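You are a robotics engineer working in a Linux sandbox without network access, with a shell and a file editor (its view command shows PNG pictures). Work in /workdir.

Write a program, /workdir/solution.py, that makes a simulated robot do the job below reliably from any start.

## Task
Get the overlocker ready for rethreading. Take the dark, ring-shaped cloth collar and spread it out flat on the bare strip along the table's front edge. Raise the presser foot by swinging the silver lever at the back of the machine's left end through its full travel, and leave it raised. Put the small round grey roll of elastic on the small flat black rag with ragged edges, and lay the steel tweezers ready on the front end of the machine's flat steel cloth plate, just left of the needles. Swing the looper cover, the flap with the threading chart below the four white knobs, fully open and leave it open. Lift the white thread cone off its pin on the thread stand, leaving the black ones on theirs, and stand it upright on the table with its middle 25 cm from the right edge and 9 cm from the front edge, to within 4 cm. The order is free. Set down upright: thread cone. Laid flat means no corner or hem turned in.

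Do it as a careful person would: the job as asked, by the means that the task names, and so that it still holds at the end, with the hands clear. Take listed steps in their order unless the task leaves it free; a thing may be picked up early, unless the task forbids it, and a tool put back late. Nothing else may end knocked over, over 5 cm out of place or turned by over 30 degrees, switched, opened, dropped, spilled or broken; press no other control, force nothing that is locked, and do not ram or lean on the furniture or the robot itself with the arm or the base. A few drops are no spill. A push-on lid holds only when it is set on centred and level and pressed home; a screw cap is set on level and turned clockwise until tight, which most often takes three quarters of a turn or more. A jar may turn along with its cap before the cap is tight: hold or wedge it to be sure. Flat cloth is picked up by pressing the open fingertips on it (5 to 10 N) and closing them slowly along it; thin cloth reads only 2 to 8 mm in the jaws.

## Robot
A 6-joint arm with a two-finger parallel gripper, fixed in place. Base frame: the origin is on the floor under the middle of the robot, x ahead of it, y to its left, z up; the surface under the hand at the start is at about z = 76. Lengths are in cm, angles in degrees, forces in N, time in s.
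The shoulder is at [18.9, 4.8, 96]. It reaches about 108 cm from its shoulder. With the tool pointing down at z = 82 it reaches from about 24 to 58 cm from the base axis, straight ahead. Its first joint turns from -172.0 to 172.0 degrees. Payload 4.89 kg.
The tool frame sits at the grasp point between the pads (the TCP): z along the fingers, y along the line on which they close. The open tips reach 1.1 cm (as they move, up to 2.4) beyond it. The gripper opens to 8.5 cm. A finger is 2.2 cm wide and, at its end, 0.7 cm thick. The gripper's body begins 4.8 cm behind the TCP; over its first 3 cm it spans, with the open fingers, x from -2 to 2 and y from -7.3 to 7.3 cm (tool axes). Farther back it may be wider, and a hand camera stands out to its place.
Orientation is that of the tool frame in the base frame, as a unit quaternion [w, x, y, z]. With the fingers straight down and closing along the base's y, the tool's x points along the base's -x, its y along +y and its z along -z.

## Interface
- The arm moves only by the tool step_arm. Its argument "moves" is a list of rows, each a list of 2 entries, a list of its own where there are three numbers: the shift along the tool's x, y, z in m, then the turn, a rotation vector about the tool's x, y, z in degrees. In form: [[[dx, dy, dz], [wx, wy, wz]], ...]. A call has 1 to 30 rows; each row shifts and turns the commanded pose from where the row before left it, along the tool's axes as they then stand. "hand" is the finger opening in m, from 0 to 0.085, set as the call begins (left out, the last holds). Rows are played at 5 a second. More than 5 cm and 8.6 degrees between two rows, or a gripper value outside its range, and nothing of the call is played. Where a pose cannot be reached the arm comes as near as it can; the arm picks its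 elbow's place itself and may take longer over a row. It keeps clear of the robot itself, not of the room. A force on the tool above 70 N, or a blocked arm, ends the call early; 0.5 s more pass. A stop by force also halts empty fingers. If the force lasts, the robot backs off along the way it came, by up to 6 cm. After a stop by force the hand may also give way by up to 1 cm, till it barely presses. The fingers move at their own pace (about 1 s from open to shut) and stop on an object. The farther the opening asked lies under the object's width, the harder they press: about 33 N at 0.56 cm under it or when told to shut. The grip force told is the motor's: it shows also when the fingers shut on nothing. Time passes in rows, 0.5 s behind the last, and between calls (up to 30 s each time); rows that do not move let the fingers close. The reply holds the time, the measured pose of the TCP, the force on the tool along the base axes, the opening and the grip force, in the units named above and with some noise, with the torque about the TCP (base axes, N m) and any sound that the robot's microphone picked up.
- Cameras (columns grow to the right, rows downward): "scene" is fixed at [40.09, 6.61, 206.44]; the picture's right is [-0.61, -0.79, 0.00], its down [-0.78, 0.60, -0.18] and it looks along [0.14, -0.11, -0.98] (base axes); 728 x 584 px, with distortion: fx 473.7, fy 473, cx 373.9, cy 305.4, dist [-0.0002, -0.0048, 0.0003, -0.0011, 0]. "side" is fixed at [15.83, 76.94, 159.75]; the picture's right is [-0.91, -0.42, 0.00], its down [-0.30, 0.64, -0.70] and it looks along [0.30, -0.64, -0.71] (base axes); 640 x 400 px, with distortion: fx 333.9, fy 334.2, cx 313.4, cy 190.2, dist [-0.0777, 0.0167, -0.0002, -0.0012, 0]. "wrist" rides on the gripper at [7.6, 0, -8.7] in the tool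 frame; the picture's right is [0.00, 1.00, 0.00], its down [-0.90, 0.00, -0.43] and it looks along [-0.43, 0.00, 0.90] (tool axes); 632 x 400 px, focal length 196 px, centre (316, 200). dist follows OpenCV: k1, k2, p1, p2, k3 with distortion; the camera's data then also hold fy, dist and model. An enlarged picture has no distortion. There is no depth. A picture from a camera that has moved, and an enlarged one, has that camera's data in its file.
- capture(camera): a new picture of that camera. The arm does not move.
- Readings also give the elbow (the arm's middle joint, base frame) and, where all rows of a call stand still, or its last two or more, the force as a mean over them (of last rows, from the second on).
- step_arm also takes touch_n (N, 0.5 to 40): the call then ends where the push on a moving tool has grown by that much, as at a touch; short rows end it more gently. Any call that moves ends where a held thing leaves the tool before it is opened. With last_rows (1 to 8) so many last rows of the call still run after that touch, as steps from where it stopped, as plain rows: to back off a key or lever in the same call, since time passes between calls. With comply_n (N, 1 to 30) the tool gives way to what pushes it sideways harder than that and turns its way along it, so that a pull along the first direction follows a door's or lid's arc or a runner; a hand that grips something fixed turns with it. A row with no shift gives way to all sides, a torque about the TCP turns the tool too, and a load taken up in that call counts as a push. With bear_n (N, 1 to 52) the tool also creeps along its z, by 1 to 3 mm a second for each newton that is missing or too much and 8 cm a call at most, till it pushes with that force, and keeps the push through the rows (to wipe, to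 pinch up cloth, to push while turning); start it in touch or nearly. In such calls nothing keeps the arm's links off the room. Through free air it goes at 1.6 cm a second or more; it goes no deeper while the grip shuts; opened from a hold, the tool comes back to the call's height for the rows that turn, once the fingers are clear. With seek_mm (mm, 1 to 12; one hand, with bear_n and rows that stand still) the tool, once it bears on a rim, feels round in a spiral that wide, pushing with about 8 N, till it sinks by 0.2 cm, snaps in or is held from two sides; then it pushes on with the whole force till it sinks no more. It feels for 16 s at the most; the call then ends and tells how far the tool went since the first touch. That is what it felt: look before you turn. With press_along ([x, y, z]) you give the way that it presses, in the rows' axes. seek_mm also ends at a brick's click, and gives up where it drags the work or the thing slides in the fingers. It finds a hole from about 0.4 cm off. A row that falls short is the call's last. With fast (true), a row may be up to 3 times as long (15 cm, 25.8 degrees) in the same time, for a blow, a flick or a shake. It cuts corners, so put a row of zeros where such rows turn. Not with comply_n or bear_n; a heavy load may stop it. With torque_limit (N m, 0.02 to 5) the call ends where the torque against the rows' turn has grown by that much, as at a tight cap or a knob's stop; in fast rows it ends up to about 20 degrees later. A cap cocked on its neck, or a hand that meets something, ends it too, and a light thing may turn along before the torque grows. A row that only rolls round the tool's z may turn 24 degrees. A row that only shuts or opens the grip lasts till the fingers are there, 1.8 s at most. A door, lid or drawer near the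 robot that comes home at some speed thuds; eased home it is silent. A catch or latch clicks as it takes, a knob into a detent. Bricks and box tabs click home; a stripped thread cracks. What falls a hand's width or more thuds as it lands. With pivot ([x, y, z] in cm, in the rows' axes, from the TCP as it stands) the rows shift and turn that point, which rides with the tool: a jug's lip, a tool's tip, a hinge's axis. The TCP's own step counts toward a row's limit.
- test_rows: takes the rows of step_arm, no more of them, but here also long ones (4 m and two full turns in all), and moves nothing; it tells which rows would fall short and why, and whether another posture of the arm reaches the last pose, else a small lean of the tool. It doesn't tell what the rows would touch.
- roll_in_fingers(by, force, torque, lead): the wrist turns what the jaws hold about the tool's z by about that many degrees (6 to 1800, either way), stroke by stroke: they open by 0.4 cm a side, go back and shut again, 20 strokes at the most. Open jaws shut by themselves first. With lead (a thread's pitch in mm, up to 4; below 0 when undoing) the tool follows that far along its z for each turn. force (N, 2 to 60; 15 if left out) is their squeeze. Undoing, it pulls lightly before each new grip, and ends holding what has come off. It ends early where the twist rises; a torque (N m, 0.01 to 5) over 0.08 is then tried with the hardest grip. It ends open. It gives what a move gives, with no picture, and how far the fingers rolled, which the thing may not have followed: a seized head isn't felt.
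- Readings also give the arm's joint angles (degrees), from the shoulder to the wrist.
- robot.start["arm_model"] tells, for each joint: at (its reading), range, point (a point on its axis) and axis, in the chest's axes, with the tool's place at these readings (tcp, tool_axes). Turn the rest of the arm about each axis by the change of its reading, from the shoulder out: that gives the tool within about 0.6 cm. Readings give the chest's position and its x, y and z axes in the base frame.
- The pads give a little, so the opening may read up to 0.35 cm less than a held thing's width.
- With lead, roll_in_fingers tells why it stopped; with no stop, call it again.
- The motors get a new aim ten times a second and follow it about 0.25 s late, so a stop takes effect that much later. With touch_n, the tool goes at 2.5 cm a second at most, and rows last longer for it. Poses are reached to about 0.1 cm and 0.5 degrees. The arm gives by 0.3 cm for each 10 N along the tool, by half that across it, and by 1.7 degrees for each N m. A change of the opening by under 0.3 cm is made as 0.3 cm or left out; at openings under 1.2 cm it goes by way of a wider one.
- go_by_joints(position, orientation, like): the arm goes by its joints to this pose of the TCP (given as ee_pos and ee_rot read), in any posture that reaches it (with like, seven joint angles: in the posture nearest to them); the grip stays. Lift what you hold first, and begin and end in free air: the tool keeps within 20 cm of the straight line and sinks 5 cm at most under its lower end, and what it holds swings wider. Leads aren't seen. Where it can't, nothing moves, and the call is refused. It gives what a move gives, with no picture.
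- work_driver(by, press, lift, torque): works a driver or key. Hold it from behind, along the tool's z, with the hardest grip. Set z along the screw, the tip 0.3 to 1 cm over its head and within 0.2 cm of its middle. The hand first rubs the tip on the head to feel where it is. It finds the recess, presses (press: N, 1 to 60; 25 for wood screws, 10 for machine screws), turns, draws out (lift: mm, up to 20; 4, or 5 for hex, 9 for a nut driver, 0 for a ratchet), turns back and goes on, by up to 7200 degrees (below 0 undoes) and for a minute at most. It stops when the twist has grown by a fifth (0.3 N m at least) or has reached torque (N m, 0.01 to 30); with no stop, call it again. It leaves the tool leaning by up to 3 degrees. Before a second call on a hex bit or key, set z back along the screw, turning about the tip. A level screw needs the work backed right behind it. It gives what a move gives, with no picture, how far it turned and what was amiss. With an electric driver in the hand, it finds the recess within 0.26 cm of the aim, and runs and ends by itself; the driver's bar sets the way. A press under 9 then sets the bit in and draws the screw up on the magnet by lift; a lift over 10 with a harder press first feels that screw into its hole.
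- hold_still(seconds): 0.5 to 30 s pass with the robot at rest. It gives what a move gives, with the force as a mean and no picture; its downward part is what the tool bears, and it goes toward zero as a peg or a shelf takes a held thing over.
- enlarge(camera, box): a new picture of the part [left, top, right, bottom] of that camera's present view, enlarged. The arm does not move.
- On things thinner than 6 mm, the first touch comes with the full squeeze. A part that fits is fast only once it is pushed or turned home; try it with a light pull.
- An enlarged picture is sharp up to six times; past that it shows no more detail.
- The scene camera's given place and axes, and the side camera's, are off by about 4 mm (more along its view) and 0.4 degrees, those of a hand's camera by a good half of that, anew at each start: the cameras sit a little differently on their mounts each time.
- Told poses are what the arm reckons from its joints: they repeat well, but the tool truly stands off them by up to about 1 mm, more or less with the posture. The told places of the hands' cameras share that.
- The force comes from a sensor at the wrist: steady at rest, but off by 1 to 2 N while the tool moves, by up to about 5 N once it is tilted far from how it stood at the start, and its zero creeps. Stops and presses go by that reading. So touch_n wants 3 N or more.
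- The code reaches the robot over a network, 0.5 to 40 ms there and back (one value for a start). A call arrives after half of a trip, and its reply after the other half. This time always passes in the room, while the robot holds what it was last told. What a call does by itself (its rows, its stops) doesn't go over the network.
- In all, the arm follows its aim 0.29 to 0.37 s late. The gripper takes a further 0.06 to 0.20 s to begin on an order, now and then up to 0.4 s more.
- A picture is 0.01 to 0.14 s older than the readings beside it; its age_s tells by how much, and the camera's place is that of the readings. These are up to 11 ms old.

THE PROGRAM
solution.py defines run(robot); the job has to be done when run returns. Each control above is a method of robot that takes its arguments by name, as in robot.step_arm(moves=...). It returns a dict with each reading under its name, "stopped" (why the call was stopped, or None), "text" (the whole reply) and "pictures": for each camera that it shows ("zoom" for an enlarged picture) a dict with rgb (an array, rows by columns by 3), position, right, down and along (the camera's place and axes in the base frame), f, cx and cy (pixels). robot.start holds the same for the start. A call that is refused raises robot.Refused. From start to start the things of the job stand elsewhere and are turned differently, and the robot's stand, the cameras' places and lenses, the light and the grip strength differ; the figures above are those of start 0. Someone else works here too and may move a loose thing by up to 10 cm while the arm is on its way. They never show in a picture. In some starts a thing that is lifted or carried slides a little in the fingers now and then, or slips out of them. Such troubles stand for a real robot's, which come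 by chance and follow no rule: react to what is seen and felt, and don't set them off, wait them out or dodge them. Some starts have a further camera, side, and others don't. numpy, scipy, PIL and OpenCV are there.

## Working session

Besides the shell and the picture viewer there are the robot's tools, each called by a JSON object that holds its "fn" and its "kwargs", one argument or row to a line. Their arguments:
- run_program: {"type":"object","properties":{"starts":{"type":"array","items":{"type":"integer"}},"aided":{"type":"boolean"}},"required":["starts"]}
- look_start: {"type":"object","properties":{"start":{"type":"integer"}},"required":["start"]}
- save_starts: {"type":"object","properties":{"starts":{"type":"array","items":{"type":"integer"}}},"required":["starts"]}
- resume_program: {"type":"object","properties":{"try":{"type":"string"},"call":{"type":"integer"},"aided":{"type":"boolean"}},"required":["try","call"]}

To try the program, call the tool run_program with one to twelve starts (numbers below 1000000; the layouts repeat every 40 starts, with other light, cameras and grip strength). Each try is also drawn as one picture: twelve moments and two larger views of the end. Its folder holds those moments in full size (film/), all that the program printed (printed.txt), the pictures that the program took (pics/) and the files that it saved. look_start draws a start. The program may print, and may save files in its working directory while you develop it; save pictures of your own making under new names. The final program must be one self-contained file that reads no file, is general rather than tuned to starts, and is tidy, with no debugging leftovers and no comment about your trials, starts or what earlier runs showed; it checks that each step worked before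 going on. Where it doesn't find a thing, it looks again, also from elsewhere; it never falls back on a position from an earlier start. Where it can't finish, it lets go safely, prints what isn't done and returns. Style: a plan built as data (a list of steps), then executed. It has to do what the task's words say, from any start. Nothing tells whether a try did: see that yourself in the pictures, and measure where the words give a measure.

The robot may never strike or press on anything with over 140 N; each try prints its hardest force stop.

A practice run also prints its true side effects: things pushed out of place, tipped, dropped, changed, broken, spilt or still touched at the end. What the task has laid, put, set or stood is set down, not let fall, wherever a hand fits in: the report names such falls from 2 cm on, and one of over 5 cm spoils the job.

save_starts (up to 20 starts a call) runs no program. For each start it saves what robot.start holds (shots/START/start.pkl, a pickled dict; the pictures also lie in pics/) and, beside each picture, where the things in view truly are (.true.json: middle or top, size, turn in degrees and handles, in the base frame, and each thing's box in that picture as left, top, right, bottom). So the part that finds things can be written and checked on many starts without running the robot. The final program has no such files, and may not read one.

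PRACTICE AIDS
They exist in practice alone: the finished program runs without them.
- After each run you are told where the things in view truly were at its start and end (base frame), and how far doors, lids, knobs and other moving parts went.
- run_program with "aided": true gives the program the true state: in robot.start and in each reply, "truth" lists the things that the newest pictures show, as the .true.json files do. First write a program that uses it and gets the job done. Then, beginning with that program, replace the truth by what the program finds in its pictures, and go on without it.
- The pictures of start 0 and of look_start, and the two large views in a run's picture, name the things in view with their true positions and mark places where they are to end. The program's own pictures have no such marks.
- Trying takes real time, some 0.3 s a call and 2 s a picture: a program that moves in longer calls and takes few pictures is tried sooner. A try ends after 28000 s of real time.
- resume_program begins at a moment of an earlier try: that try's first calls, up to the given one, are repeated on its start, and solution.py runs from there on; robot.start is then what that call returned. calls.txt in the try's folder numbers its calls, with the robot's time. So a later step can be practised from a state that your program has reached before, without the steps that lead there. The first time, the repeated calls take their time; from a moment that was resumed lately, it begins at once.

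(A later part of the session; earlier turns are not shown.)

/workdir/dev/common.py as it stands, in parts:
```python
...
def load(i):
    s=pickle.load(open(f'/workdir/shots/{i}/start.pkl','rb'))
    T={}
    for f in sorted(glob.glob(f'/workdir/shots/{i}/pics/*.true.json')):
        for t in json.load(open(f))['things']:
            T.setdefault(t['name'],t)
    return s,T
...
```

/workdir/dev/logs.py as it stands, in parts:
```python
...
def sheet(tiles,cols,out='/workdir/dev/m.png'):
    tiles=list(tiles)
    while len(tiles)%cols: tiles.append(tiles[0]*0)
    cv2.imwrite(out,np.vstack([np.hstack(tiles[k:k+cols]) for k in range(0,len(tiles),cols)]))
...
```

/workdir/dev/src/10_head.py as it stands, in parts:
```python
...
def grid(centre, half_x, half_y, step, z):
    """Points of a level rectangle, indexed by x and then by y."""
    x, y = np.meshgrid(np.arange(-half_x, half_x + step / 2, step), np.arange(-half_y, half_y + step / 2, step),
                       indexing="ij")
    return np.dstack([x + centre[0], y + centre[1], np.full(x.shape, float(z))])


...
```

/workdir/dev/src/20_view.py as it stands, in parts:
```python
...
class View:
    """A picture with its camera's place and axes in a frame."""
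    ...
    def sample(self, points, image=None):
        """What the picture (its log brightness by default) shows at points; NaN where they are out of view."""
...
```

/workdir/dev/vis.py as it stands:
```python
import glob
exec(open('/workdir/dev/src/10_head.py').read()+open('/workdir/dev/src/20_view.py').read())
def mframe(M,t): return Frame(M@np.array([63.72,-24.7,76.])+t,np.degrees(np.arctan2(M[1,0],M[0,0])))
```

```bash
cd /workdir/runs; grep -E "find_collar|CHECK spread" 024_start68/log.txt | awk '/find_collar/{printf "%s/%s ", $4,$6} /CHECK/{printf "%s| ", substr($NF,1,1)}'; echo; for s in 49 75; do grep -E "find_collar|find_draped" 024_start$s/log.txt; done; echo; sed -n '/STEP put/,/STEP spread/p' 024_start75/log.txt | head -42 | cut -c1-130; echo; sed -n '/STEP stand/,$p' 024_start49/log.txt | head -32 | cut -c1-130
```

```text
97/108 F| 97/108 102/115 F| 102/115 111/117 F| 111/117 125/137 F| 125/137 113/125 F| 113/125 115/140 F| 115/140 110/131 F| 110/131 109/129 F| 109/129 110/130 F| 110/130 124/153 F| 124/153 124/152 F| 124/152 122/150 F| 121/149 113/136 F| 112/136 123/151 F| 123/151 123/147 F| 123/147 121/150 F| 122/150 121/145 F| 121/146 92/99 F| 92/99 99/109 F| 99/108 101/112 F| 101/112 122/146 F| 122/146 121/151 F| 122/151 122/150 F| 122/149 121/143 F| 121/142 123/149 F| 124/149 121/146 F| 121/146 123/154 F| 123/154 122/151 F| 122/151 121/148 F| 121/148 122/151 F| 122/151 103/117 F| 103/118 126/158 T| 
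    find_draped_band #8 [-1.3 18.5  6.6]
    find_collar #9 area 139 spread 174 mid [-26.81  47.86   0.  ] cut False
    find_draped_band #13 [-1.3 18.5  6.6]
    find_collar #14 area 113 spread 125 mid [-27.33  46.56   0.  ] cut False
    find_collar #15 area 113 spread 125 mid [-27.35  46.53   0.  ] cut False
    find_collar #16 area 136 spread 172 mid [-25.69  47.54   0.  ] cut False

STEP put the roll of elastic on the rag
      play 8 None  [-14.47  -1.91  31.33] F [-0.1, 0.2, -0.3] op 8.52 t 12.3 
    find_roll #4 [-20.13  -4.94   0.  ]
      play 5 None  [-16.12  -5.05  11.27] F [-0.4, 0.3, 0.7] op 8.52 t 14.5 
    find_roll #5 [-20.08  -4.8    0.  ]
      play 6 6.0  [-20.11  -4.78   4.51] F [0.0, 0.6, 0.5] op 6.04 t 16.7 
      play 4 None {'touch_n': 4.0} [-20.12  -4.8    2.59] F [-0.1, 0.6, 0.4] op 6.04 t 18.2 
      play 4 0.0  [-20.12  -4.79   2.6 ] F [0.1, 0.5, 0.5] op 3.93 t 20.3 
      play 2 None  [-20.14  -4.77   6.57] F [-0.4, -0.1, -0.5] op 3.93 t 21.4 
      play 9 None  [ -5.86 -22.75  30.68] F [-0.1, 0.3, 0.1] op 3.93 t 24.0 
      play 2 None  [ -5.87 -22.77  30.64] F [0.3, 0.1, -0.3] op 3.93 t 25.1 
      play 30 None {'touch_n': 4.0} [ -5.85 -22.63   2.67] F [0.0, 0.6, 1.9] op 3.93 t 37.4 stopped in row 30: the force on the to
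      play 3 6.43  [ -5.85 -22.63   2.68] F [0.1, 0.4, 0.4] op 6.48 t 39.1 
      play 9 None {'touch_n': 15} [ -5.81 -22.55  11.68] F [0.2, 0.2, 0.0] op 6.48 t 43.4 
STEP put the roll of elastic on the rag
      play 8 None  [-19.66  -4.98  31.21] F [-0.1, -0.1, 0.0] op 6.48 t 45.7 
    find_roll #6 None
      play 2 None  [-14.44  -1.98  31.29] F [0.1, 0.5, 0.5] op 6.48 t 47.7 
    find_roll #7 [ -5.7  -22.87   0.  ]
      play 8 None  [ -4.91 -22.94  11.43] F [-0.4, 0.7, 0.2] op 6.48 t 50.7 
    find_roll #8 [ -5.74 -22.68   0.  ]
      play 4 6.0  [ -6.36 -22.64   4.46] F [0.9, -0.2, 0.1] op 6.09 t 52.5 
      play 5 None {'touch_n': 4.0} [ -6.28 -22.7    2.41] F [1.0, 0.3, 0.5] op 6.09 t 54.2 
      play 4 0.0  [ -6.27 -22.74   2.59] F [0.7, 0.6, 3.9] op 3.93 t 56.5 
      play 2 None  [ -6.3  -22.71   6.38] F [0.6, 0.1, -0.4] op 3.93 t 57.6 
      play 6 None  [ -5.12 -23.78  28.69] F [0.3, 0.1, -0.5] op 3.93 t 59.6 
      play 2 None  [ -5.12 -23.78  28.68] F [0.3, 0.1, -0.4] op 3.93 t 60.7 
      play 28 None {'touch_n': 4.0} [ -5.24 -23.82   2.94] F [0.3, 0.0, 1.2] op 3.93 t 72.0 stopped in row 28: the force on the to
      play 3 6.43  [ -5.24 -23.82   2.94] F [0.3, 0.0, 0.7] op 6.39 t 73.7 
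      play 9 None {'touch_n': 15} [ -5.4  -23.82  11.96] F [0.4, 0.1, 0.0] op 6.39 t 78.0 
STEP put the roll of elastic on the rag
      play 4 None  [ -5.23 -22.77  30.  ] F [0.3, 0.2, 0.2] op 6.39 t 79.8 
    find_roll #9 [ -5.05 -23.82   0.  ]
      play 4 None  [ -5.11 -23.79  11.27] F [0.1, 0.2, -0.1] op 6.39 t 82.2 
    find_roll #10 [ -4.98 -23.77   0.  ]
      play 4 6.0  [ -5.53 -23.82   4.45] F [1.0, -0.1, 0.6] op 6.0 t 84.0 
      play 4 None {'touch_n': 4.0} [ -5.53 -23.74   2.51] F [1.1, 0.4, 0.5] op 6.0 t 85.5 
      play 4 0.0  [ -5.56 -23.76   2.6 ] F [1.1, 0.0, 2.6] op 3.93 t 87.8 
      play 2 None  [ -5.53 -23.8    6.42] F [0.8, 0.1, -0.4] op 3.93 t 88.9 
      play 6 None  [ -5.23 -23.89  28.83] F [0.2, 0.0, 0.0] op 3.93 t 90.8 
      play 2 None  [ -5.23 -23.89  28.8 ] F [0.2, 0.1, -0.1] op 3.93 t 91.9 
      play 28 None {'touch_n': 4.0} [ -5.21 -23.91   2.88] F [0.0, -0.1, 0.6] op 3.93 t 103.4 stopped in row 28: the force on the 

STEP stand the white cone on the table
      play 5 None  [-14.02 -18.05  29.99] F [-0.5, 0.8, 4.0] op 0.0 t 155.9 
      play 3 None  [ -6.13 -26.6   34.76] F [-0.9, 0.6, 4.5] op 0.0 t 157.2 
      play 4 None  [ -0.64 -17.38  34.78] F [-1.5, 0.0, 4.3] op 0.0 t 158.7 
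    find_cone #18 [ 14.55 -32.79  15.83]
      play 6 8  [  6.15 -32.87  27.38] F [-1.0, 0.4, 4.9] op 7.96 t 161.1 
      play 9 None {'touch_n': 5} [ 14.29 -32.76  23.92] F [-1.2, 0.4, 4.6] op 7.96 t 165.6 
      play 4 3  [ 14.27 -32.75  23.93] F [-1.1, 0.4, 4.6] op 3.85 t 167.9 
      play 11 None {'touch_n': 12} [ 14.31 -32.79  39.67] F [-1.0, 0.6, 3.4] op 3.85 t 174.9 
    cone_in_hand #19 (array([ 15.96, -32.73,  31.3 ]), array([-0.16,  0.  ,  0.99]))
      play 6 None {'touch_n': 6} [ 12.27 -34.24  39.84] F [-0.6, 0.7, 3.7] op 3.85 t 177.4 
      play 12 None  [  3.19 -34.16  30.91] F [-1.2, 0.3, 3.6] op 3.85 t 180.5 
      play 22 None {'touch_n': 30} [ -3.62 -41.81  26.58] F [-1.0, 0.5, 3.1] op 3.85 t 185.6 
      play 5 None  [-12.   -33.    17.96] F [-1.2, 0.7, 4.2] op 3.71 t 188.2 
      play 9 None  [-32.12 -19.78  14.06] F [-0.7, 0.7, 3.6] op 3.67 t 190.9 
    cone_in_hand #20 (array([-31.28, -19.63,   5.71]), array([-0.07, -0.01,  1.  ]))
      play 2 None  [-32.94 -20.03  10.37] F [-1.3, 0.5, 3.8] op 3.67 t 193.4 
      play 13 None {'touch_n': 3} [-32.95 -19.97   8.38] F [-0.6, 0.5, 5.0] op 3.67 t 195.4 stopped in row 8: the force on the too
      play 3 7.5  [-32.96 -19.96   8.38] F [-0.9, 0.6, 5.0] op 7.49 t 197.5 
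      play 8 None  [-38.75 -21.02  18.38] F [-1.1, 0.3, 3.8] op 7.49 t 199.8 
    find_cone #21 None
CHECK stand the white cone on the table False
STEP stand the white cone on the table
      play 6 None  [-14.07 -17.93  30.1 ] F [-0.9, 0.7, 3.6] op 7.49 t 201.8 
      play 3 None  [ -6.02 -26.55  34.66] F [-1.2, 0.5, 4.6] op 7.49 t 203.0 
      play 4 None  [ -0.69 -17.34  34.76] F [-1.3, 0.3, 3.9] op 7.49 t 204.7 
    find_cone #23 None
      play 4 None  [ -0.11 -14.65  34.76] F [-1.1, 0.7, 4.4] op 7.49 t 206.7 
      play 4 None  [ 5.34 -5.31 34.81] F [-1.3, 0.2, 3.9] op 7.49 t 208.2 
    find_cone #25 None
      play 8 None  [-12.21 -36.57  34.64] F [-0.7, 0.9, 4.2] op 7.49 t 211.1 
      play 4 None  [ -6.68 -27.31  34.73] F [-1.3, 0.4, 4.0] op 7.49 t 212.7 
```

View /workdir/runs/024_start68/film.png

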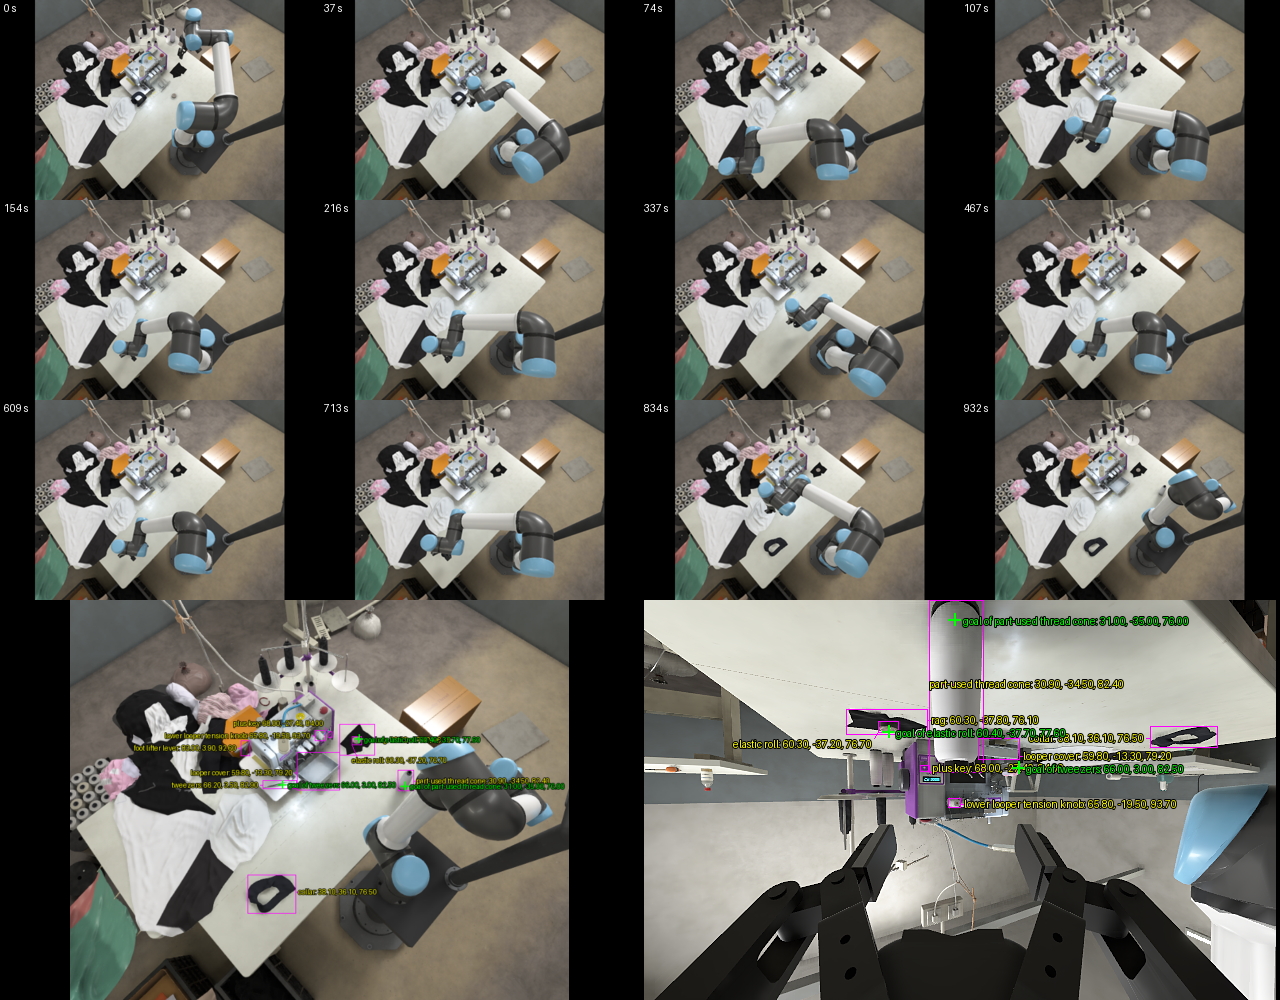

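```bash
cd /workdir/dev; cat > vw.py <<'E'
from vis import *
import pickle
from logs import sheet,dirs
def views(d):
    out={}
    with open(f'/workdir/runs/{d}/views.pkl','rb') as f:
        while True:
            try: n,dd,a,p,R,o,az=pickle.load(f)
            except Exception: return out
            v=View.__new__(View); v.__dict__.update(dd); v.rgb=cv2.imdecode(dd['rgb'],1)[...,::-1].astype(np.float32); v.tone=np.log(v.rgb.mean(2)+10); v.args=a; v.place=p; v.tool=R; out[n]=v
def top(v,c,half,z=0.4,size=200,gamma=0.55,txt=''):
    P=grid(c,half,half,2*half/(size-1),z); im=np.dstack([np.nan_to_num(v.sample(P,v.rgb[...,k])) for k in (2,1,0)]); im=(255*(im/255)**gamma).astype(np.uint8).copy()
    cv2.putText(im,txt,(2,12),0,0.4,(200,0,0),1); return im
def pic(v,w=470,txt=''):
    im=v.rgb[...,::-1].astype(np.uint8); h=int(w*400/632); s=min(w/im.shape[1],h/im.shape[0]); im=cv2.resize(im,None,fx=s,fy=s,interpolation=cv2.INTER_AREA); o=np.zeros((h,w,3),np.uint8); o[:im.shape[0],:im.shape[1]]=im[:h,:w]
    cv2.putText(o,txt,(2,12),0,0.45,(0,0,255),1); return o
def logged(d,name):
    return [(int(l.split('#')[1].split()[0]),l.split(None,2)[2].strip()) for l in open(f'/workdir/runs/{d}/log.txt') if l.strip().startswith(name+' #')]
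E
python - <<'E'
from vw import *
T=[]
for d in ('024_start49','024_start75','024_start68'):
    V=views(d)
    for n,s in logged(d,'find_collar')[::2]: T.append(top(V[n],(-26.5,48),12,size=200,txt=d[-2:]+' '+s[:19]))
sheet(T,9)
E
```

```text
(no output)
```

View /workdir/dev/m.png

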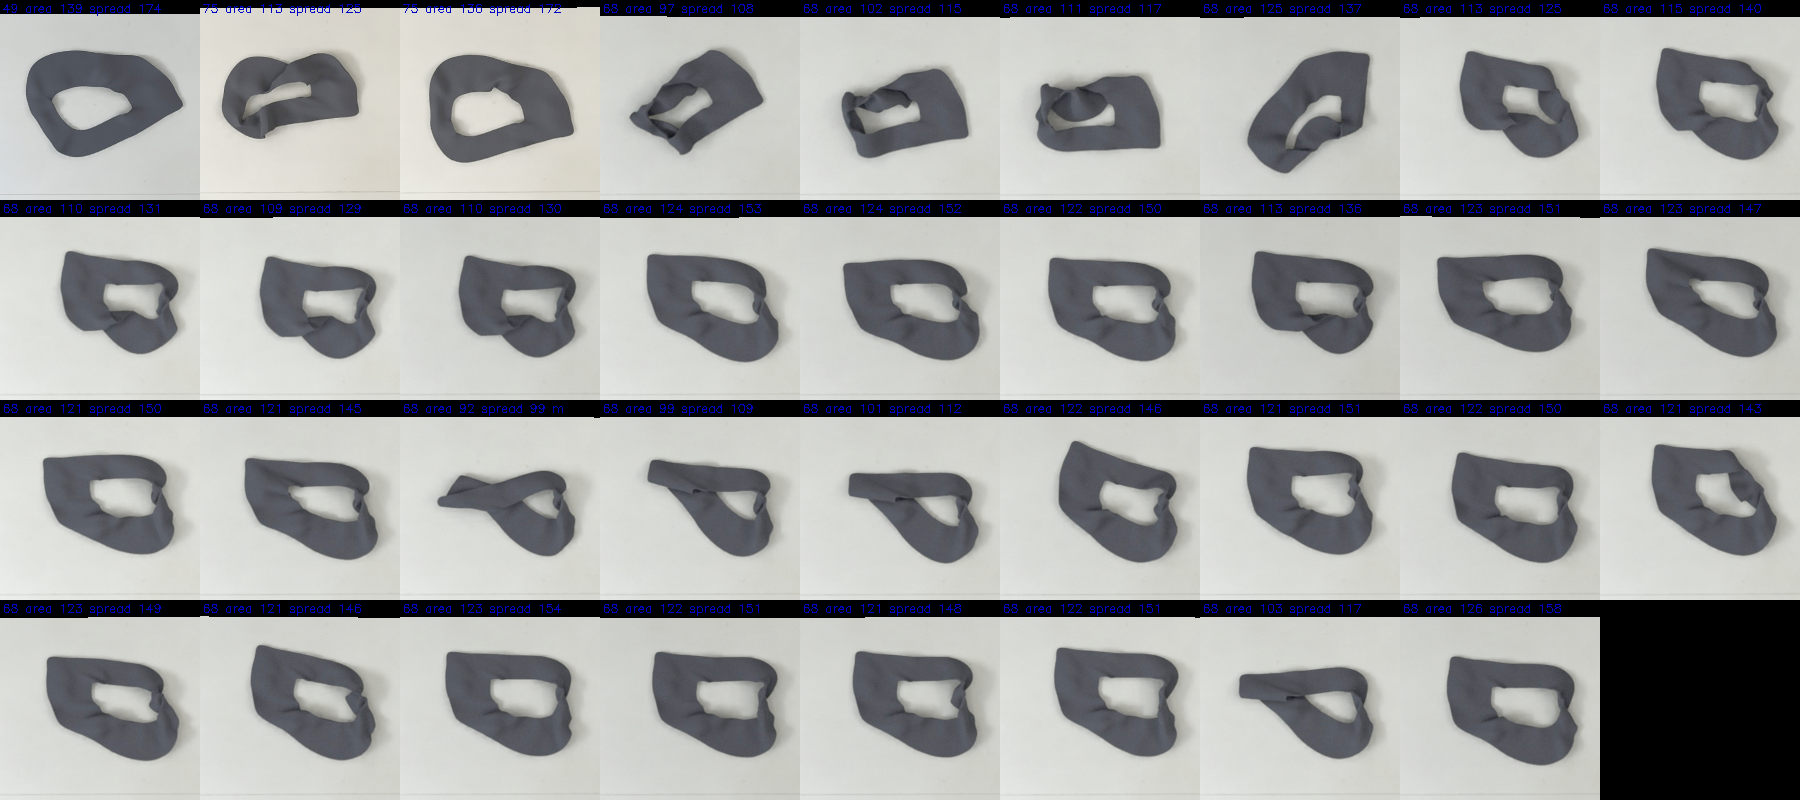

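```bash
cd /workdir; cat dev/build.sh; cat dev/src/10_head.py; cat dev/devlog.py
```

```text
#!/bin/bash
cd /workdir/dev; cat src/*.py "$@" > /workdir/solution.py; python -c "import ast;ast.parse(open('/workdir/solution.py').read())"; python -m pyflakes /workdir/solution.py 2>/dev/null | head
"""Gets an overlocker ready for rethreading.

Lengths are in cm and angles in degrees. The work frame stands on the table top under the middle of the
machine's row of knobs: x points into the table, y to the left and z up.
"""
from collections import namedtuple

import cv2
import numpy as np
from scipy import ndimage, optimize
from scipy.spatial.transform import Rotation

TABLE_HEIGHT = 76.0
UP = np.array([0.0, 0.0, 1.0])

# The gripper and its camera, in the tool frame.
CAMERA_PLACE = np.array([7.6, 0.0, -8.7])
CAMERA_AXES = np.array([[0.0, 1.0, 0.0], [-0.9015, 0.0, -0.4327], [-0.4327, 0.0, 0.9015]])
FULL_OPENING = 8.5
CRUISE_HEIGHT = 20.0

# The build of the machine, in the work frame.
KNOB_HEIGHT, KNOB_PITCH = 17.65, 3.2
PLATE_HEIGHT, PLATE_FRONT, PLATE_MIDDLE = 6.5, -2.2, np.array([2.3, 18.0, 6.5])
LEVER_PIVOT, LEVER_TRAVEL = np.array([19.4, 15.7, 19.0]), 40.0
COVER_HINGE, COVER_TRAVEL = np.array([2.7, -2.1, 1.7]), 80.0

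# The sizes of the loose things.
ROLL_RADIUS, ROLL_HEIGHT = 2.0, 1.2
TWEEZERS_LENGTH, TWEEZERS_HEIGHT = 13.7, 0.8
CONE_RADIUS, CONE_GRIP, PIN_HEIGHT = 2.05, 8.0, 14.7
COLLAR_LENGTH, COLLAR_AREA, COLLAR_SPREAD = 16.0, 133.0, 168.0

# Places on the table, from its front right corner.
CONE_GOAL, COLLAR_GOAL, STRIP_DEPTH = np.array([9.0, 25.0, 0.0]), np.array([15.5, 93.0, 0.0]), 25.0


class Trouble(Exception):
    """An attempt at a step went wrong."""


# ---------------------------------------------------------------------------------------------- geometry

def vec(*values):
    return np.array(values, float)


def unit(v):
    return np.asarray(v, float) / np.linalg.norm(v)


def heading(azimuth):
    """The level unit vector (or vectors) of an azimuth."""
    a = np.radians(azimuth)
    return np.stack([np.cos(a), np.sin(a), np.zeros_like(a)], -1)


def azimuth_of(v):
    return float(np.degrees(np.arctan2(v[1], v[0])))


def turn_about(axis, angle):
    return Rotation.from_rotvec(unit(axis) * np.radians(angle)).as_matrix()


def tool_axes(z, x):
    z = unit(z)
    x = unit(x - z * (x @ z))
    return np.c_[x, np.cross(z, x), z]


def lean(azimuth, tilt):
    """The fingers tilted from straight down toward an azimuth, closing level, with the camera behind them."""
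    ahead, t = heading(azimuth), np.radians(tilt)
    return tool_axes(ahead * np.sin(t) - UP * np.cos(t), -ahead * np.cos(t) - UP * np.sin(t))


def upright(closing):
    """The fingers straight down, closing along a level direction, with the least turn of the wrist."""
    return lean((azimuth_of(closing) + 180) % 180 - 90, 0)


def tip_reach(opening):
    """How far the fingertips stand beyond the grasp point."""
    return float(np.interp(opening, [0, 2, 3.5, 5, 7, 8.5], [2.4, 2.38, 2.3, 2.1, 1.65, 1.1]))


def grid(centre, half_x, half_y, step, z):
    """Points of a level rectangle, indexed by x and then by y."""
    x, y = np.meshgrid(np.arange(-half_x, half_x + step / 2, step), np.arange(-half_y, half_y + step / 2, step),
                       indexing="ij")
    return np.dstack([x + centre[0], y + centre[1], np.full(x.shape, float(z))])


def disc(diameter):
    return cv2.getStructuringElement(cv2.MORPH_ELLIPSE, (int(diameter) | 1,) * 2)


def peak(score):
    return np.unravel_index(np.nanargmax(score), score.shape)


def polish(score, start, steps):
    """The arguments near a start for which a score is highest, and that score."""
    simplex = np.asarray(start, float) + np.vstack([np.zeros(len(steps)), np.diag(steps)])
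    best = optimize.minimize(lambda v: -score(v), simplex[0], method="Nelder-Mead",
                             options=dict(initial_simplex=simplex, xatol=0.01, fatol=1e-4))
    return best.x, -best.fun


class Frame:
    """A level frame, given in the robot's base frame."""

    def __init__(self, origin, azimuth=0.0):
        self.origin, self.azimuth, self.axes = np.asarray(origin, float), azimuth, turn_about(UP, azimuth)

    def from_base(self, point):
        return (np.asarray(point, float) - self.origin) @ self.axes

    def to_base(self, point):
        return self.axes @ point + self.origin

    def child(self, origin, azimuth):
        return Frame(self.to_base(origin), self.azimuth + azimuth)


DOWN = lean(0, 0)



# dev logging
import pickle as _pk, functools as _ft, time as _tm, traceback as _tb
np.set_printoptions(precision=2,suppress=True,linewidth=200)
def note(*a): open('log.txt','a').write(' '.join(str(x) for x in a)+'\n')
_H={}
def _wrap(name):
    f=globals()[name]
    def g(*a,**k):
        r=f(*a,**k); s=r
        if name=='find_collar' and r is not None: s='area %.0f spread %.0f mid %s cut %s'%(r[0].area,r[0].spread,r[0].middle,r[1])
        if name=='find_knobs': s=r is not None
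        note('   ',name,'#%d'%_H.get('n',0),s); return r
    globals()[name]=g
for _n in 'camera_offset find_table find_knobs find_rag find_roll find_tweezers find_cone find_draped_band find_collar cone_in_hand pick_tweezers cover_is_ajar'.split(): _wrap(_n)
_zoom=Hand.zoom
def _z(self,*a,**k):
    v=_zoom(self,*a,**k); _H['n']=_H.get('n',0)+1
    w=View.__new__(View); w.__dict__.update(v.__dict__); d=dict(v.__dict__); d['rgb']=cv2.imencode('.jpg',v.rgb[...,::-1].astype(np.uint8),[1,95])[1]; d['tone']=None
    with open('views.pkl','ab') as f: _pk.dump((_H['n'],d,a,self.place,self.axes,self.frame.origin,self.frame.azimuth),f)
    return v
Hand.zoom=_z
_play=Hand.play
def _p(self,rows,opening=None,**o):
    try: return _play(self,rows,opening,**o)
    finally:
        R=self.reading; note('      play',len(rows),opening,{k:v for k,v in o.items() if k!='press_along'} or '',self.place,'F',R['force'],'op',R['opening'],'t',R['clock'],(R['stopped'] or '')[:70])
Hand.play=_p
def _c(step):
    def act(job): note('STEP',step.goal); step.act(job)
    def check(job): r=step.check(job); note('CHECK',step.goal,r); return r
    return step._replace(act=act if step.act is not survey else survey,check=check)
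PLAN=[_c(s) for s in PLAN]
```

```bash
cd /workdir; cat dev/src/20_view.py
```

```text
# ---------------------------------------------------------------------------------------------- pictures

class View:
    """A picture with its camera's place and axes in a frame."""

    def __init__(self, picture, frame, offset=(0.0, 0.0, 0.0), lowest=np.inf):
        axes = np.array([picture["right"], picture["down"], picture["along"]], float)
        self.eye = frame.from_base(np.asarray(picture["position"], float) + np.asarray(offset) @ axes)
        self.axes = axes @ frame.axes
        self.focal = vec(picture["f"], picture.get("fy", picture["f"]))
        self.centre = vec(picture["cx"], picture["cy"])
        self.distortion = picture.get("dist")
        self.lowest = lowest
        self.rgb = np.asarray(picture["rgb"], np.float32)
        self.tone = np.log(self.rgb.mean(2) + 10)

    def sample(self, points, image=None):
        """What the picture (its log brightness by default) shows at points; NaN where they are out of view."""
        local = (np.asarray(points, float) - self.eye) @ self.axes.T
        depth = np.maximum(local[..., 2], 1e-3)
        x, y = local[..., 0] / depth, local[..., 1] / depth
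        hidden = ~(y <= self.lowest)
        if self.distortion is not None:
            k1, k2, p1, p2, k3 = self.distortion
            r = x * x + y * y
            gain = 1 + k1 * r + k2 * r * r + k3 * r ** 3
            hidden |= r > 2
            x, y = (x * gain + 2 * p1 * x * y + p2 * (r + 2 * x * x),
                    y * gain + p1 * (r + 2 * y * y) + 2 * p2 * x * y)
        u, v = (np.where(hidden, -9, c + f * w) for c, f, w in zip(self.centre, self.focal, (x, y)))
        image = self.tone if image is None else image
        return ndimage.map_coordinates(image, [v.ravel(), u.ravel()], order=1, cval=np.nan).reshape(u.shape)

    def ray(self, u, v):
        return unit(np.append((vec(u, v) - self.centre) / self.focal, 1) @ self.axes)

    def at_height(self, u, v, z):
        ray = self.ray(u, v)
        return self.eye + ray * (z - self.eye[2]) / ray[2]


def crossing(eyes, rays):
    """The point nearest to some rays."""
    across = [np.eye(3) - np.outer(ray, ray) for ray in rays]
    return np.linalg.solve(sum(across), sum(m @ eye for m, eye in zip(across, eyes)))


def camera_offset(picture):
    """How far the wrist camera stands off its told place (right, down, along), from the open fingertips."""
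    gap_depth, edge_depth, edge_slope = 12.3, 11.7, 0.158
    xs, ys = np.arange(-0.5, 0.5, 0.001), np.arange(0.02, 0.36, 0.001)
    u, v = np.meshgrid(picture["cx"] + picture["f"] * xs, picture["cy"] + picture["f"] * ys)
    grey = ndimage.map_coordinates(picture["rgb"].mean(2), [v, u], order=1, mode="nearest")
    dark = cv2.morphologyEx((grey < 0.65 * np.median(grey[:100])).astype(np.uint8), cv2.MORPH_OPEN, np.ones((15, 15)))
    inner, top = [], []
    for side in (1, -1):
        finger = dark[:, ::side][:, :300]
        row = np.argmax(finger.sum(1) > 30)
        columns = np.flatnonzero(finger[row:row + 140].sum(0) > 10)
        if not len(columns):
            return None
        inner.append(xs[::side][columns[-1]])
        top.append(ys[row])
    depth = FULL_OPENING / (inner[1] - inner[0])
    along = gap_depth - depth
    offset = vec(-np.mean(inner) * depth, edge_slope * edge_depth - np.mean(top) * (edge_depth - along), along)
    return offset if abs(top[0] - top[1]) < 0.015 and np.all(np.abs(offset) < [1.0, 1.0, 1.8]) else None


def find_table(view):
    """The table's azimuth and the distances of its front and right edge in a view; None for an edge not seen."""
    step = 0.25
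    points = grid((30, -10), 80, 120, step, 0)
    tone = cv2.GaussianBlur(view.sample(points, np.log(view.rgb.min(2) + 8)), (0, 0), 1.2)
    gx, gy = (np.nan_to_num(g) / step for g in np.gradient(tone))
    strength = np.hypot(gx, gy)
    edge = strength > 0.15
    points, weight, facing = points[edge], np.minimum(strength[edge], 0.5), np.degrees(np.arctan2(gy, gx))[edge]
    bins = np.arange(-130, 130, 0.1)
    places = bins[:-1] + 0.05

    def longest_edge(azimuth, allowed, among=True):
        chosen = (np.cos(np.radians(facing - azimuth)) > 0.97) & among
        lengths = np.histogram(points[chosen] @ heading(azimuth), bins, weights=weight[chosen])[0]
        lengths = ndimage.gaussian_filter1d(lengths, 3) * allowed * step * step / 0.05
        return lengths.max(), azimuth, places[lengths.argmax()]

    near = (places > 8) & (places < 45)
    azimuth = max(longest_edge(a, near) for a in np.arange(-80.0, 80.0))[1]
    length, azimuth, front = max(longest_edge(azimuth + a, near) for a in np.arange(-1, 1, 0.05))
    depth = points @ heading(azimuth) - front
    side_length, _, right = longest_edge(azimuth + 90, places < -10, (depth > 1) & (depth < 45))
    return azimuth, front if length > 30 else None, right if side_length > 18 else None


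def find_knobs(view):
    """The rays to the brass dots of the four knobs, from right to left, or None."""
    rgb = cv2.GaussianBlur(view.rgb, (0, 0), 1.0)
    warmth = np.log((rgb[..., 0] + 10) / (rgb[..., 2] + 10))
    warmth = cv2.morphologyEx(warmth, cv2.MORPH_TOPHAT, disc(25))
    count, _, stats, centres = cv2.connectedComponentsWithStats((warmth > 0.3).astype(np.uint8))
    pixels = [centres[i] for i in range(1, count) if 12 < stats[i, 4] < 400 and stats[i, 2:4].max() < 28]
    places = np.array([view.at_height(*pixel, KNOB_HEIGHT) for pixel in pixels])
    rows = []
    for first in places:
        for last in places:
            if last[1] - first[1] > 7 and abs(np.linalg.norm(last - first) - 3 * KNOB_PITCH) < 0.8:
                misses = np.linalg.norm(np.linspace(first, last, 4)[:, None] - places, axis=2)
                rows.append((misses.min(1).max(), tuple(misses.argmin(1))))
    if not rows or min(rows)[0] > 0.25:
        return None
    return [view.ray(*pixels[i]) for i in min(rows)[1]]


def dark_patches(view, points, level=0.45):
    """Masks of the dark patches among a grid of points, the largest first."""
    grey = view.sample(points, view.rgb.mean(2))
    if np.isnan(grey).all():
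        return []
    labels, count = ndimage.label(grey < level * np.nanpercentile(grey, 75))
    sizes = np.bincount(labels.ravel())[1:]
    return [labels == i + 1 for i in np.argsort(-sizes)[:min(count, 6)]]


def is_cut_off(mask, view, points):
    """Whether a patch runs out of the grid or out of the view."""
    seen = ndimage.binary_erosion(~np.isnan(view.sample(points)), iterations=2)
    return bool((mask & ~seen).any())


def find_rag(view, centre, half):
    """The middle of a small black patch that lies free on the table, or None."""
    step = 0.2
    points = grid(centre, half, 1.5 * half, step, 0.2)
    for mask in dark_patches(view, points):
        whole = ndimage.binary_fill_holes(cv2.morphologyEx(mask.astype(np.uint8), cv2.MORPH_CLOSE, disc(5)))
        inside = ndimage.distance_transform_edt(whole) * step
        solid = (whole.sum() - mask.sum()) * step ** 2 < 22
        if 60 < whole.sum() * step ** 2 < 220 and inside.max() > 3 and solid and not is_cut_off(mask, view, points):
            return points[inside > 0.8 * inside.max()].mean(0) * [1, 1, 0]
    return None


def find_roll(view, centre, half, floor=0.0):
    """The place of the roll, known by its rim and the pale ring on its top, or None."""
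    spokes = heading(np.arange(0.0, 360.0, 15.0))

    def likeness(places):
        hub, ring, top, beyond = (view.sample(places[..., None, :] + spokes * r) for r in (1.15, 1.5, 1.82, 2.5))
        pale = np.clip(ring - np.maximum(hub, top), -0.1, 0.12) / 0.12
        rim = np.clip(np.abs(beyond - top), 0, 0.25) / 0.25
        return np.nan_to_num(pale * rim, nan=-0.3).mean(-1)

    points = grid(centre, half, 1.5 * half, 0.15, floor + ROLL_HEIGHT)
    place, score = polish(lambda v: likeness(vec(*v, floor + ROLL_HEIGHT)), points[peak(likeness(points))][:2], [0.1, 0.1])
    return vec(*place, floor) if score > 0.4 else None


def find_tweezers(view, centre, half, floor=0.0, azimuths=np.arange(0.0, 180.0, 2.0)):
    """The middle of the tweezers and the direction from there to their heel, or None."""
    step, z = 0.1, floor + TWEEZERS_HEIGHT / 2
    points = grid(centre, 1.5 * half, 1.5 * half, step, z)
    tone = view.sample(points)
    seen = ~np.isnan(tone)
    tone = cv2.GaussianBlur(tone[tuple(ndimage.distance_transform_edt(~seen, return_indices=True)[1])], (0, 0), 0.7)
    dark = np.clip(cv2.morphologyEx(tone, cv2.MORPH_BLACKHAT, disc(2.2 / step)) - 0.04, 0, 0.25) / 0.25 * seen
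    dark = dark.astype(np.float32)
    size, length = len(dark), round(TWEEZERS_LENGTH / step)
    guesses = []
    for azimuth in azimuths:
        spin = cv2.getRotationMatrix2D((size // 2, size // 2), -azimuth, 1)
        band = cv2.blur(cv2.warpAffine(dark, spin, (size, size)), (7, 1))
        ridge = band - np.minimum(np.roll(band, 13, 1), np.roll(band, -13, 1))
        part = cv2.blur(ridge, (1, length // 5))
        parts = np.array([np.roll(part, k * (length // 5), 0) for k in range(-3, 4)])
        score = (parts[1:-1].mean(0) + parts[1:-1].min(0) - np.abs(parts[0]) / 2 - np.abs(parts[-1]) / 2) / 2
        i, j = peak(score)
        column, row = cv2.invertAffineTransform(spin) @ vec(j, i, 1)
        guesses.append((score[i, j], points[0, 0, 0] + row * step, points[0, 0, 1] + column * step, azimuth))

    stations = np.linspace(-0.485, 0.485, 40)[:, None] * TWEEZERS_LENGTH
    spread = np.interp(stations, [-6.85, -3.0, 5.4], [0.52, 0.55, 0.1])

    def likeness(pose):
        middle, along, across = vec(*pose[:2], z), heading(pose[2]), heading(pose[2] + 90)

        def darkness(ahead, aside):
            index = (middle + ahead * along + aside * across - points[0, 0])[:, :2] / step
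            return ndimage.map_coordinates(dark, index.T, order=1)

        blades = np.mean([darkness(stations, side * spread + nudge) for side in (1, -1) for nudge in (-0.1, 0.1)])
        flanks = np.mean([darkness(stations, side * (spread + 0.6)) for side in (1, -1)])
        ends = np.mean([darkness(stations[k] * np.linspace(1.04, 1.2, 8)[:, None], side * spread[k])
                        for k in (0, -1) for side in (1, -1)])
        return blades - 0.6 * flanks - 0.25 * ends

    ridge_score, x, y, azimuth = max(guesses)
    pose, score = max((polish(likeness, [x, y, azimuth + flip], [0.3, 0.3, 2]) for flip in (0, 180)), key=lambda r: r[1])
    if ridge_score < 0.2 or score < 0.3:
        return None
    return vec(*pose[:2], floor), heading(pose[2])


def cone_likeness(view, feet, axis=UP):
    """How well a pale cone with a black foot ring fits a view, for places of its foot."""
    feet = np.asarray(feet, float)[..., None, :]
    toward = view.eye - feet
    toward = toward - (toward @ axis)[..., None] * axis
    toward /= np.linalg.norm(toward, axis=-1, keepdims=True)
    aside = np.cross(axis, toward)

    def tone(height, radius, angles):
        a = np.radians(angles)[:, None]
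        return view.sample(feet + axis * height + radius * (toward * np.cos(a) + aside * np.sin(a)))

    def contrast(bright, dark):
        return np.nan_to_num(np.clip(bright - dark, -0.3, 0.9) / 0.9).mean(-1)

    front, sides = np.linspace(-65, 65, 7), vec(-90, 90)
    ring = tone(0.3, CONE_RADIUS, front)
    body = np.min([tone(h, 2.1, front / 2) for h in (2.5, 4.0, 5.5)], axis=0)
    return (contrast(tone(1.0, 2.2, front), ring) + contrast(tone(-0.35, CONE_RADIUS, front), ring)
            + contrast(tone(0.2, CONE_RADIUS + 0.3, sides), tone(0.25, CONE_RADIUS, sides * 0.75))
            + contrast(body, ring)) / 4


def find_cone(views, centre, half, heights):
    """The foot of the upright pale cone as seen in some views, or None."""
    def likeness(feet):
        return np.min([cone_likeness(view, feet) for view in views], axis=0)

    feet = np.array([grid(centre, half, half, 0.3, z) for z in heights])
    foot, score = polish(lambda v: np.mean([cone_likeness(view, v) for view in views]), feet[peak(likeness(feet))],
                         [0.2, 0.2, 0.1])
    return foot if likeness(foot) > 0.6 else None


def clutter(view, points):
    """How much there is to see, other than bare table, at some points."""
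    middle = points.reshape(-1, 3).mean(0)
    bare = np.nanpercentile(view.sample(grid(middle, 4, 4, 0.2, 0)), 75)
    return float(np.nan_to_num(np.clip(bare - view.sample(points) - 0.15, 0, 0.3) / 0.3, nan=0.5).mean())


def finger_marks(place, closing, opening):
    """Points of the table that the two fingertips would come down on."""
    aside, out = np.meshgrid(np.linspace(-1.4, 1.4, 15), np.linspace(0, 1.0, 6) + opening / 2)
    return np.array([place + side * out[..., None] * closing + aside[..., None] * np.cross(UP, closing)
                     for side in (1, -1)])


def find_draped_band(view):
    """Where a band of dark cloth crosses the front end of the cloth plate, or None."""
    step = 0.05
    points = grid((PLATE_FRONT + 0.9, PLATE_MIDDLE[1] - 0.5), 0.2, 6.5, step, PLATE_HEIGHT + 0.1)
    grey = view.sample(points, view.rgb.mean(2)).mean(0)
    labels, count = ndimage.label(grey < 0.5 * np.nanpercentile(grey, 75))
    for label in range(1, count + 1):
        band = points[len(points) // 2, labels == label]
        if len(band) * step > 1.2:
            return band[min(len(band) // 2, round(1.5 / step))]
    return None


class Cloth:
    """The outline of the collar as seen from above."""
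    STEP = 0.1

    def __init__(self, mask, points):
        whole = ndimage.binary_fill_holes(mask)
        self.area, self.spread = mask.sum() * self.STEP ** 2, whole.sum() * self.STEP ** 2
        self.middle = points[mask].mean(0) * [1, 1, 0]
        self.bulk = np.average(points[mask], axis=0, weights=ndimage.distance_transform_edt(mask)[mask] ** 3)
        self.hole = points[whole & ~mask].mean(0) if self.spread - self.area > 2.5 else None
        contour = max(cv2.findContours(mask.astype(np.uint8), cv2.RETR_EXTERNAL, cv2.CHAIN_APPROX_NONE)[0], key=len)
        self.rim = points[contour[:, 0, 1], contour[:, 0, 0]]
        smooth = ndimage.gaussian_filter1d(self.rim, 12, axis=0, mode="wrap")
        normals = np.cross(np.roll(smooth, -3, 0) - np.roll(smooth, 3, 0), UP)
        normals *= np.sign(np.sum(normals * (self.rim - self.middle)))
        self.normals = normals / np.linalg.norm(normals, axis=1, keepdims=True)

    def is_flat(self, share):
        return self.spread > share * COLLAR_SPREAD and self.area > share * COLLAR_AREA

    def narrow_end(self):
        """The direction from the middle to the thin end of the ring, or None where its hole does not show."""
        if self.hole is None:
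            return None
        tip = self.rim[np.linalg.norm(self.rim - self.hole, axis=1).argmax()]
        return unit(unit(self.hole - self.bulk) + unit(self.hole - tip))


def find_collar(view, centre, half, table):
    """The dark cloth of the collar's size nearest to a place, and whether it runs out of the view; or None."""
    points = grid(centre, half, 1.3 * half, Cloth.STEP, 0.4)
    beyond = (points - table.origin) @ table.axes[:, 0] < 0.7
    found = []
    for mask in dark_patches(view, np.where(beyond[..., None], np.nan, points)):
        if 25 < mask.sum() * Cloth.STEP ** 2 < 1.2 * COLLAR_AREA:
            found.append((Cloth(mask, points), is_cut_off(mask, view, points)))
    return min(found, key=lambda f: np.linalg.norm(f[0].middle[:2] - centre[:2]) + 15 * f[1], default=None)
```

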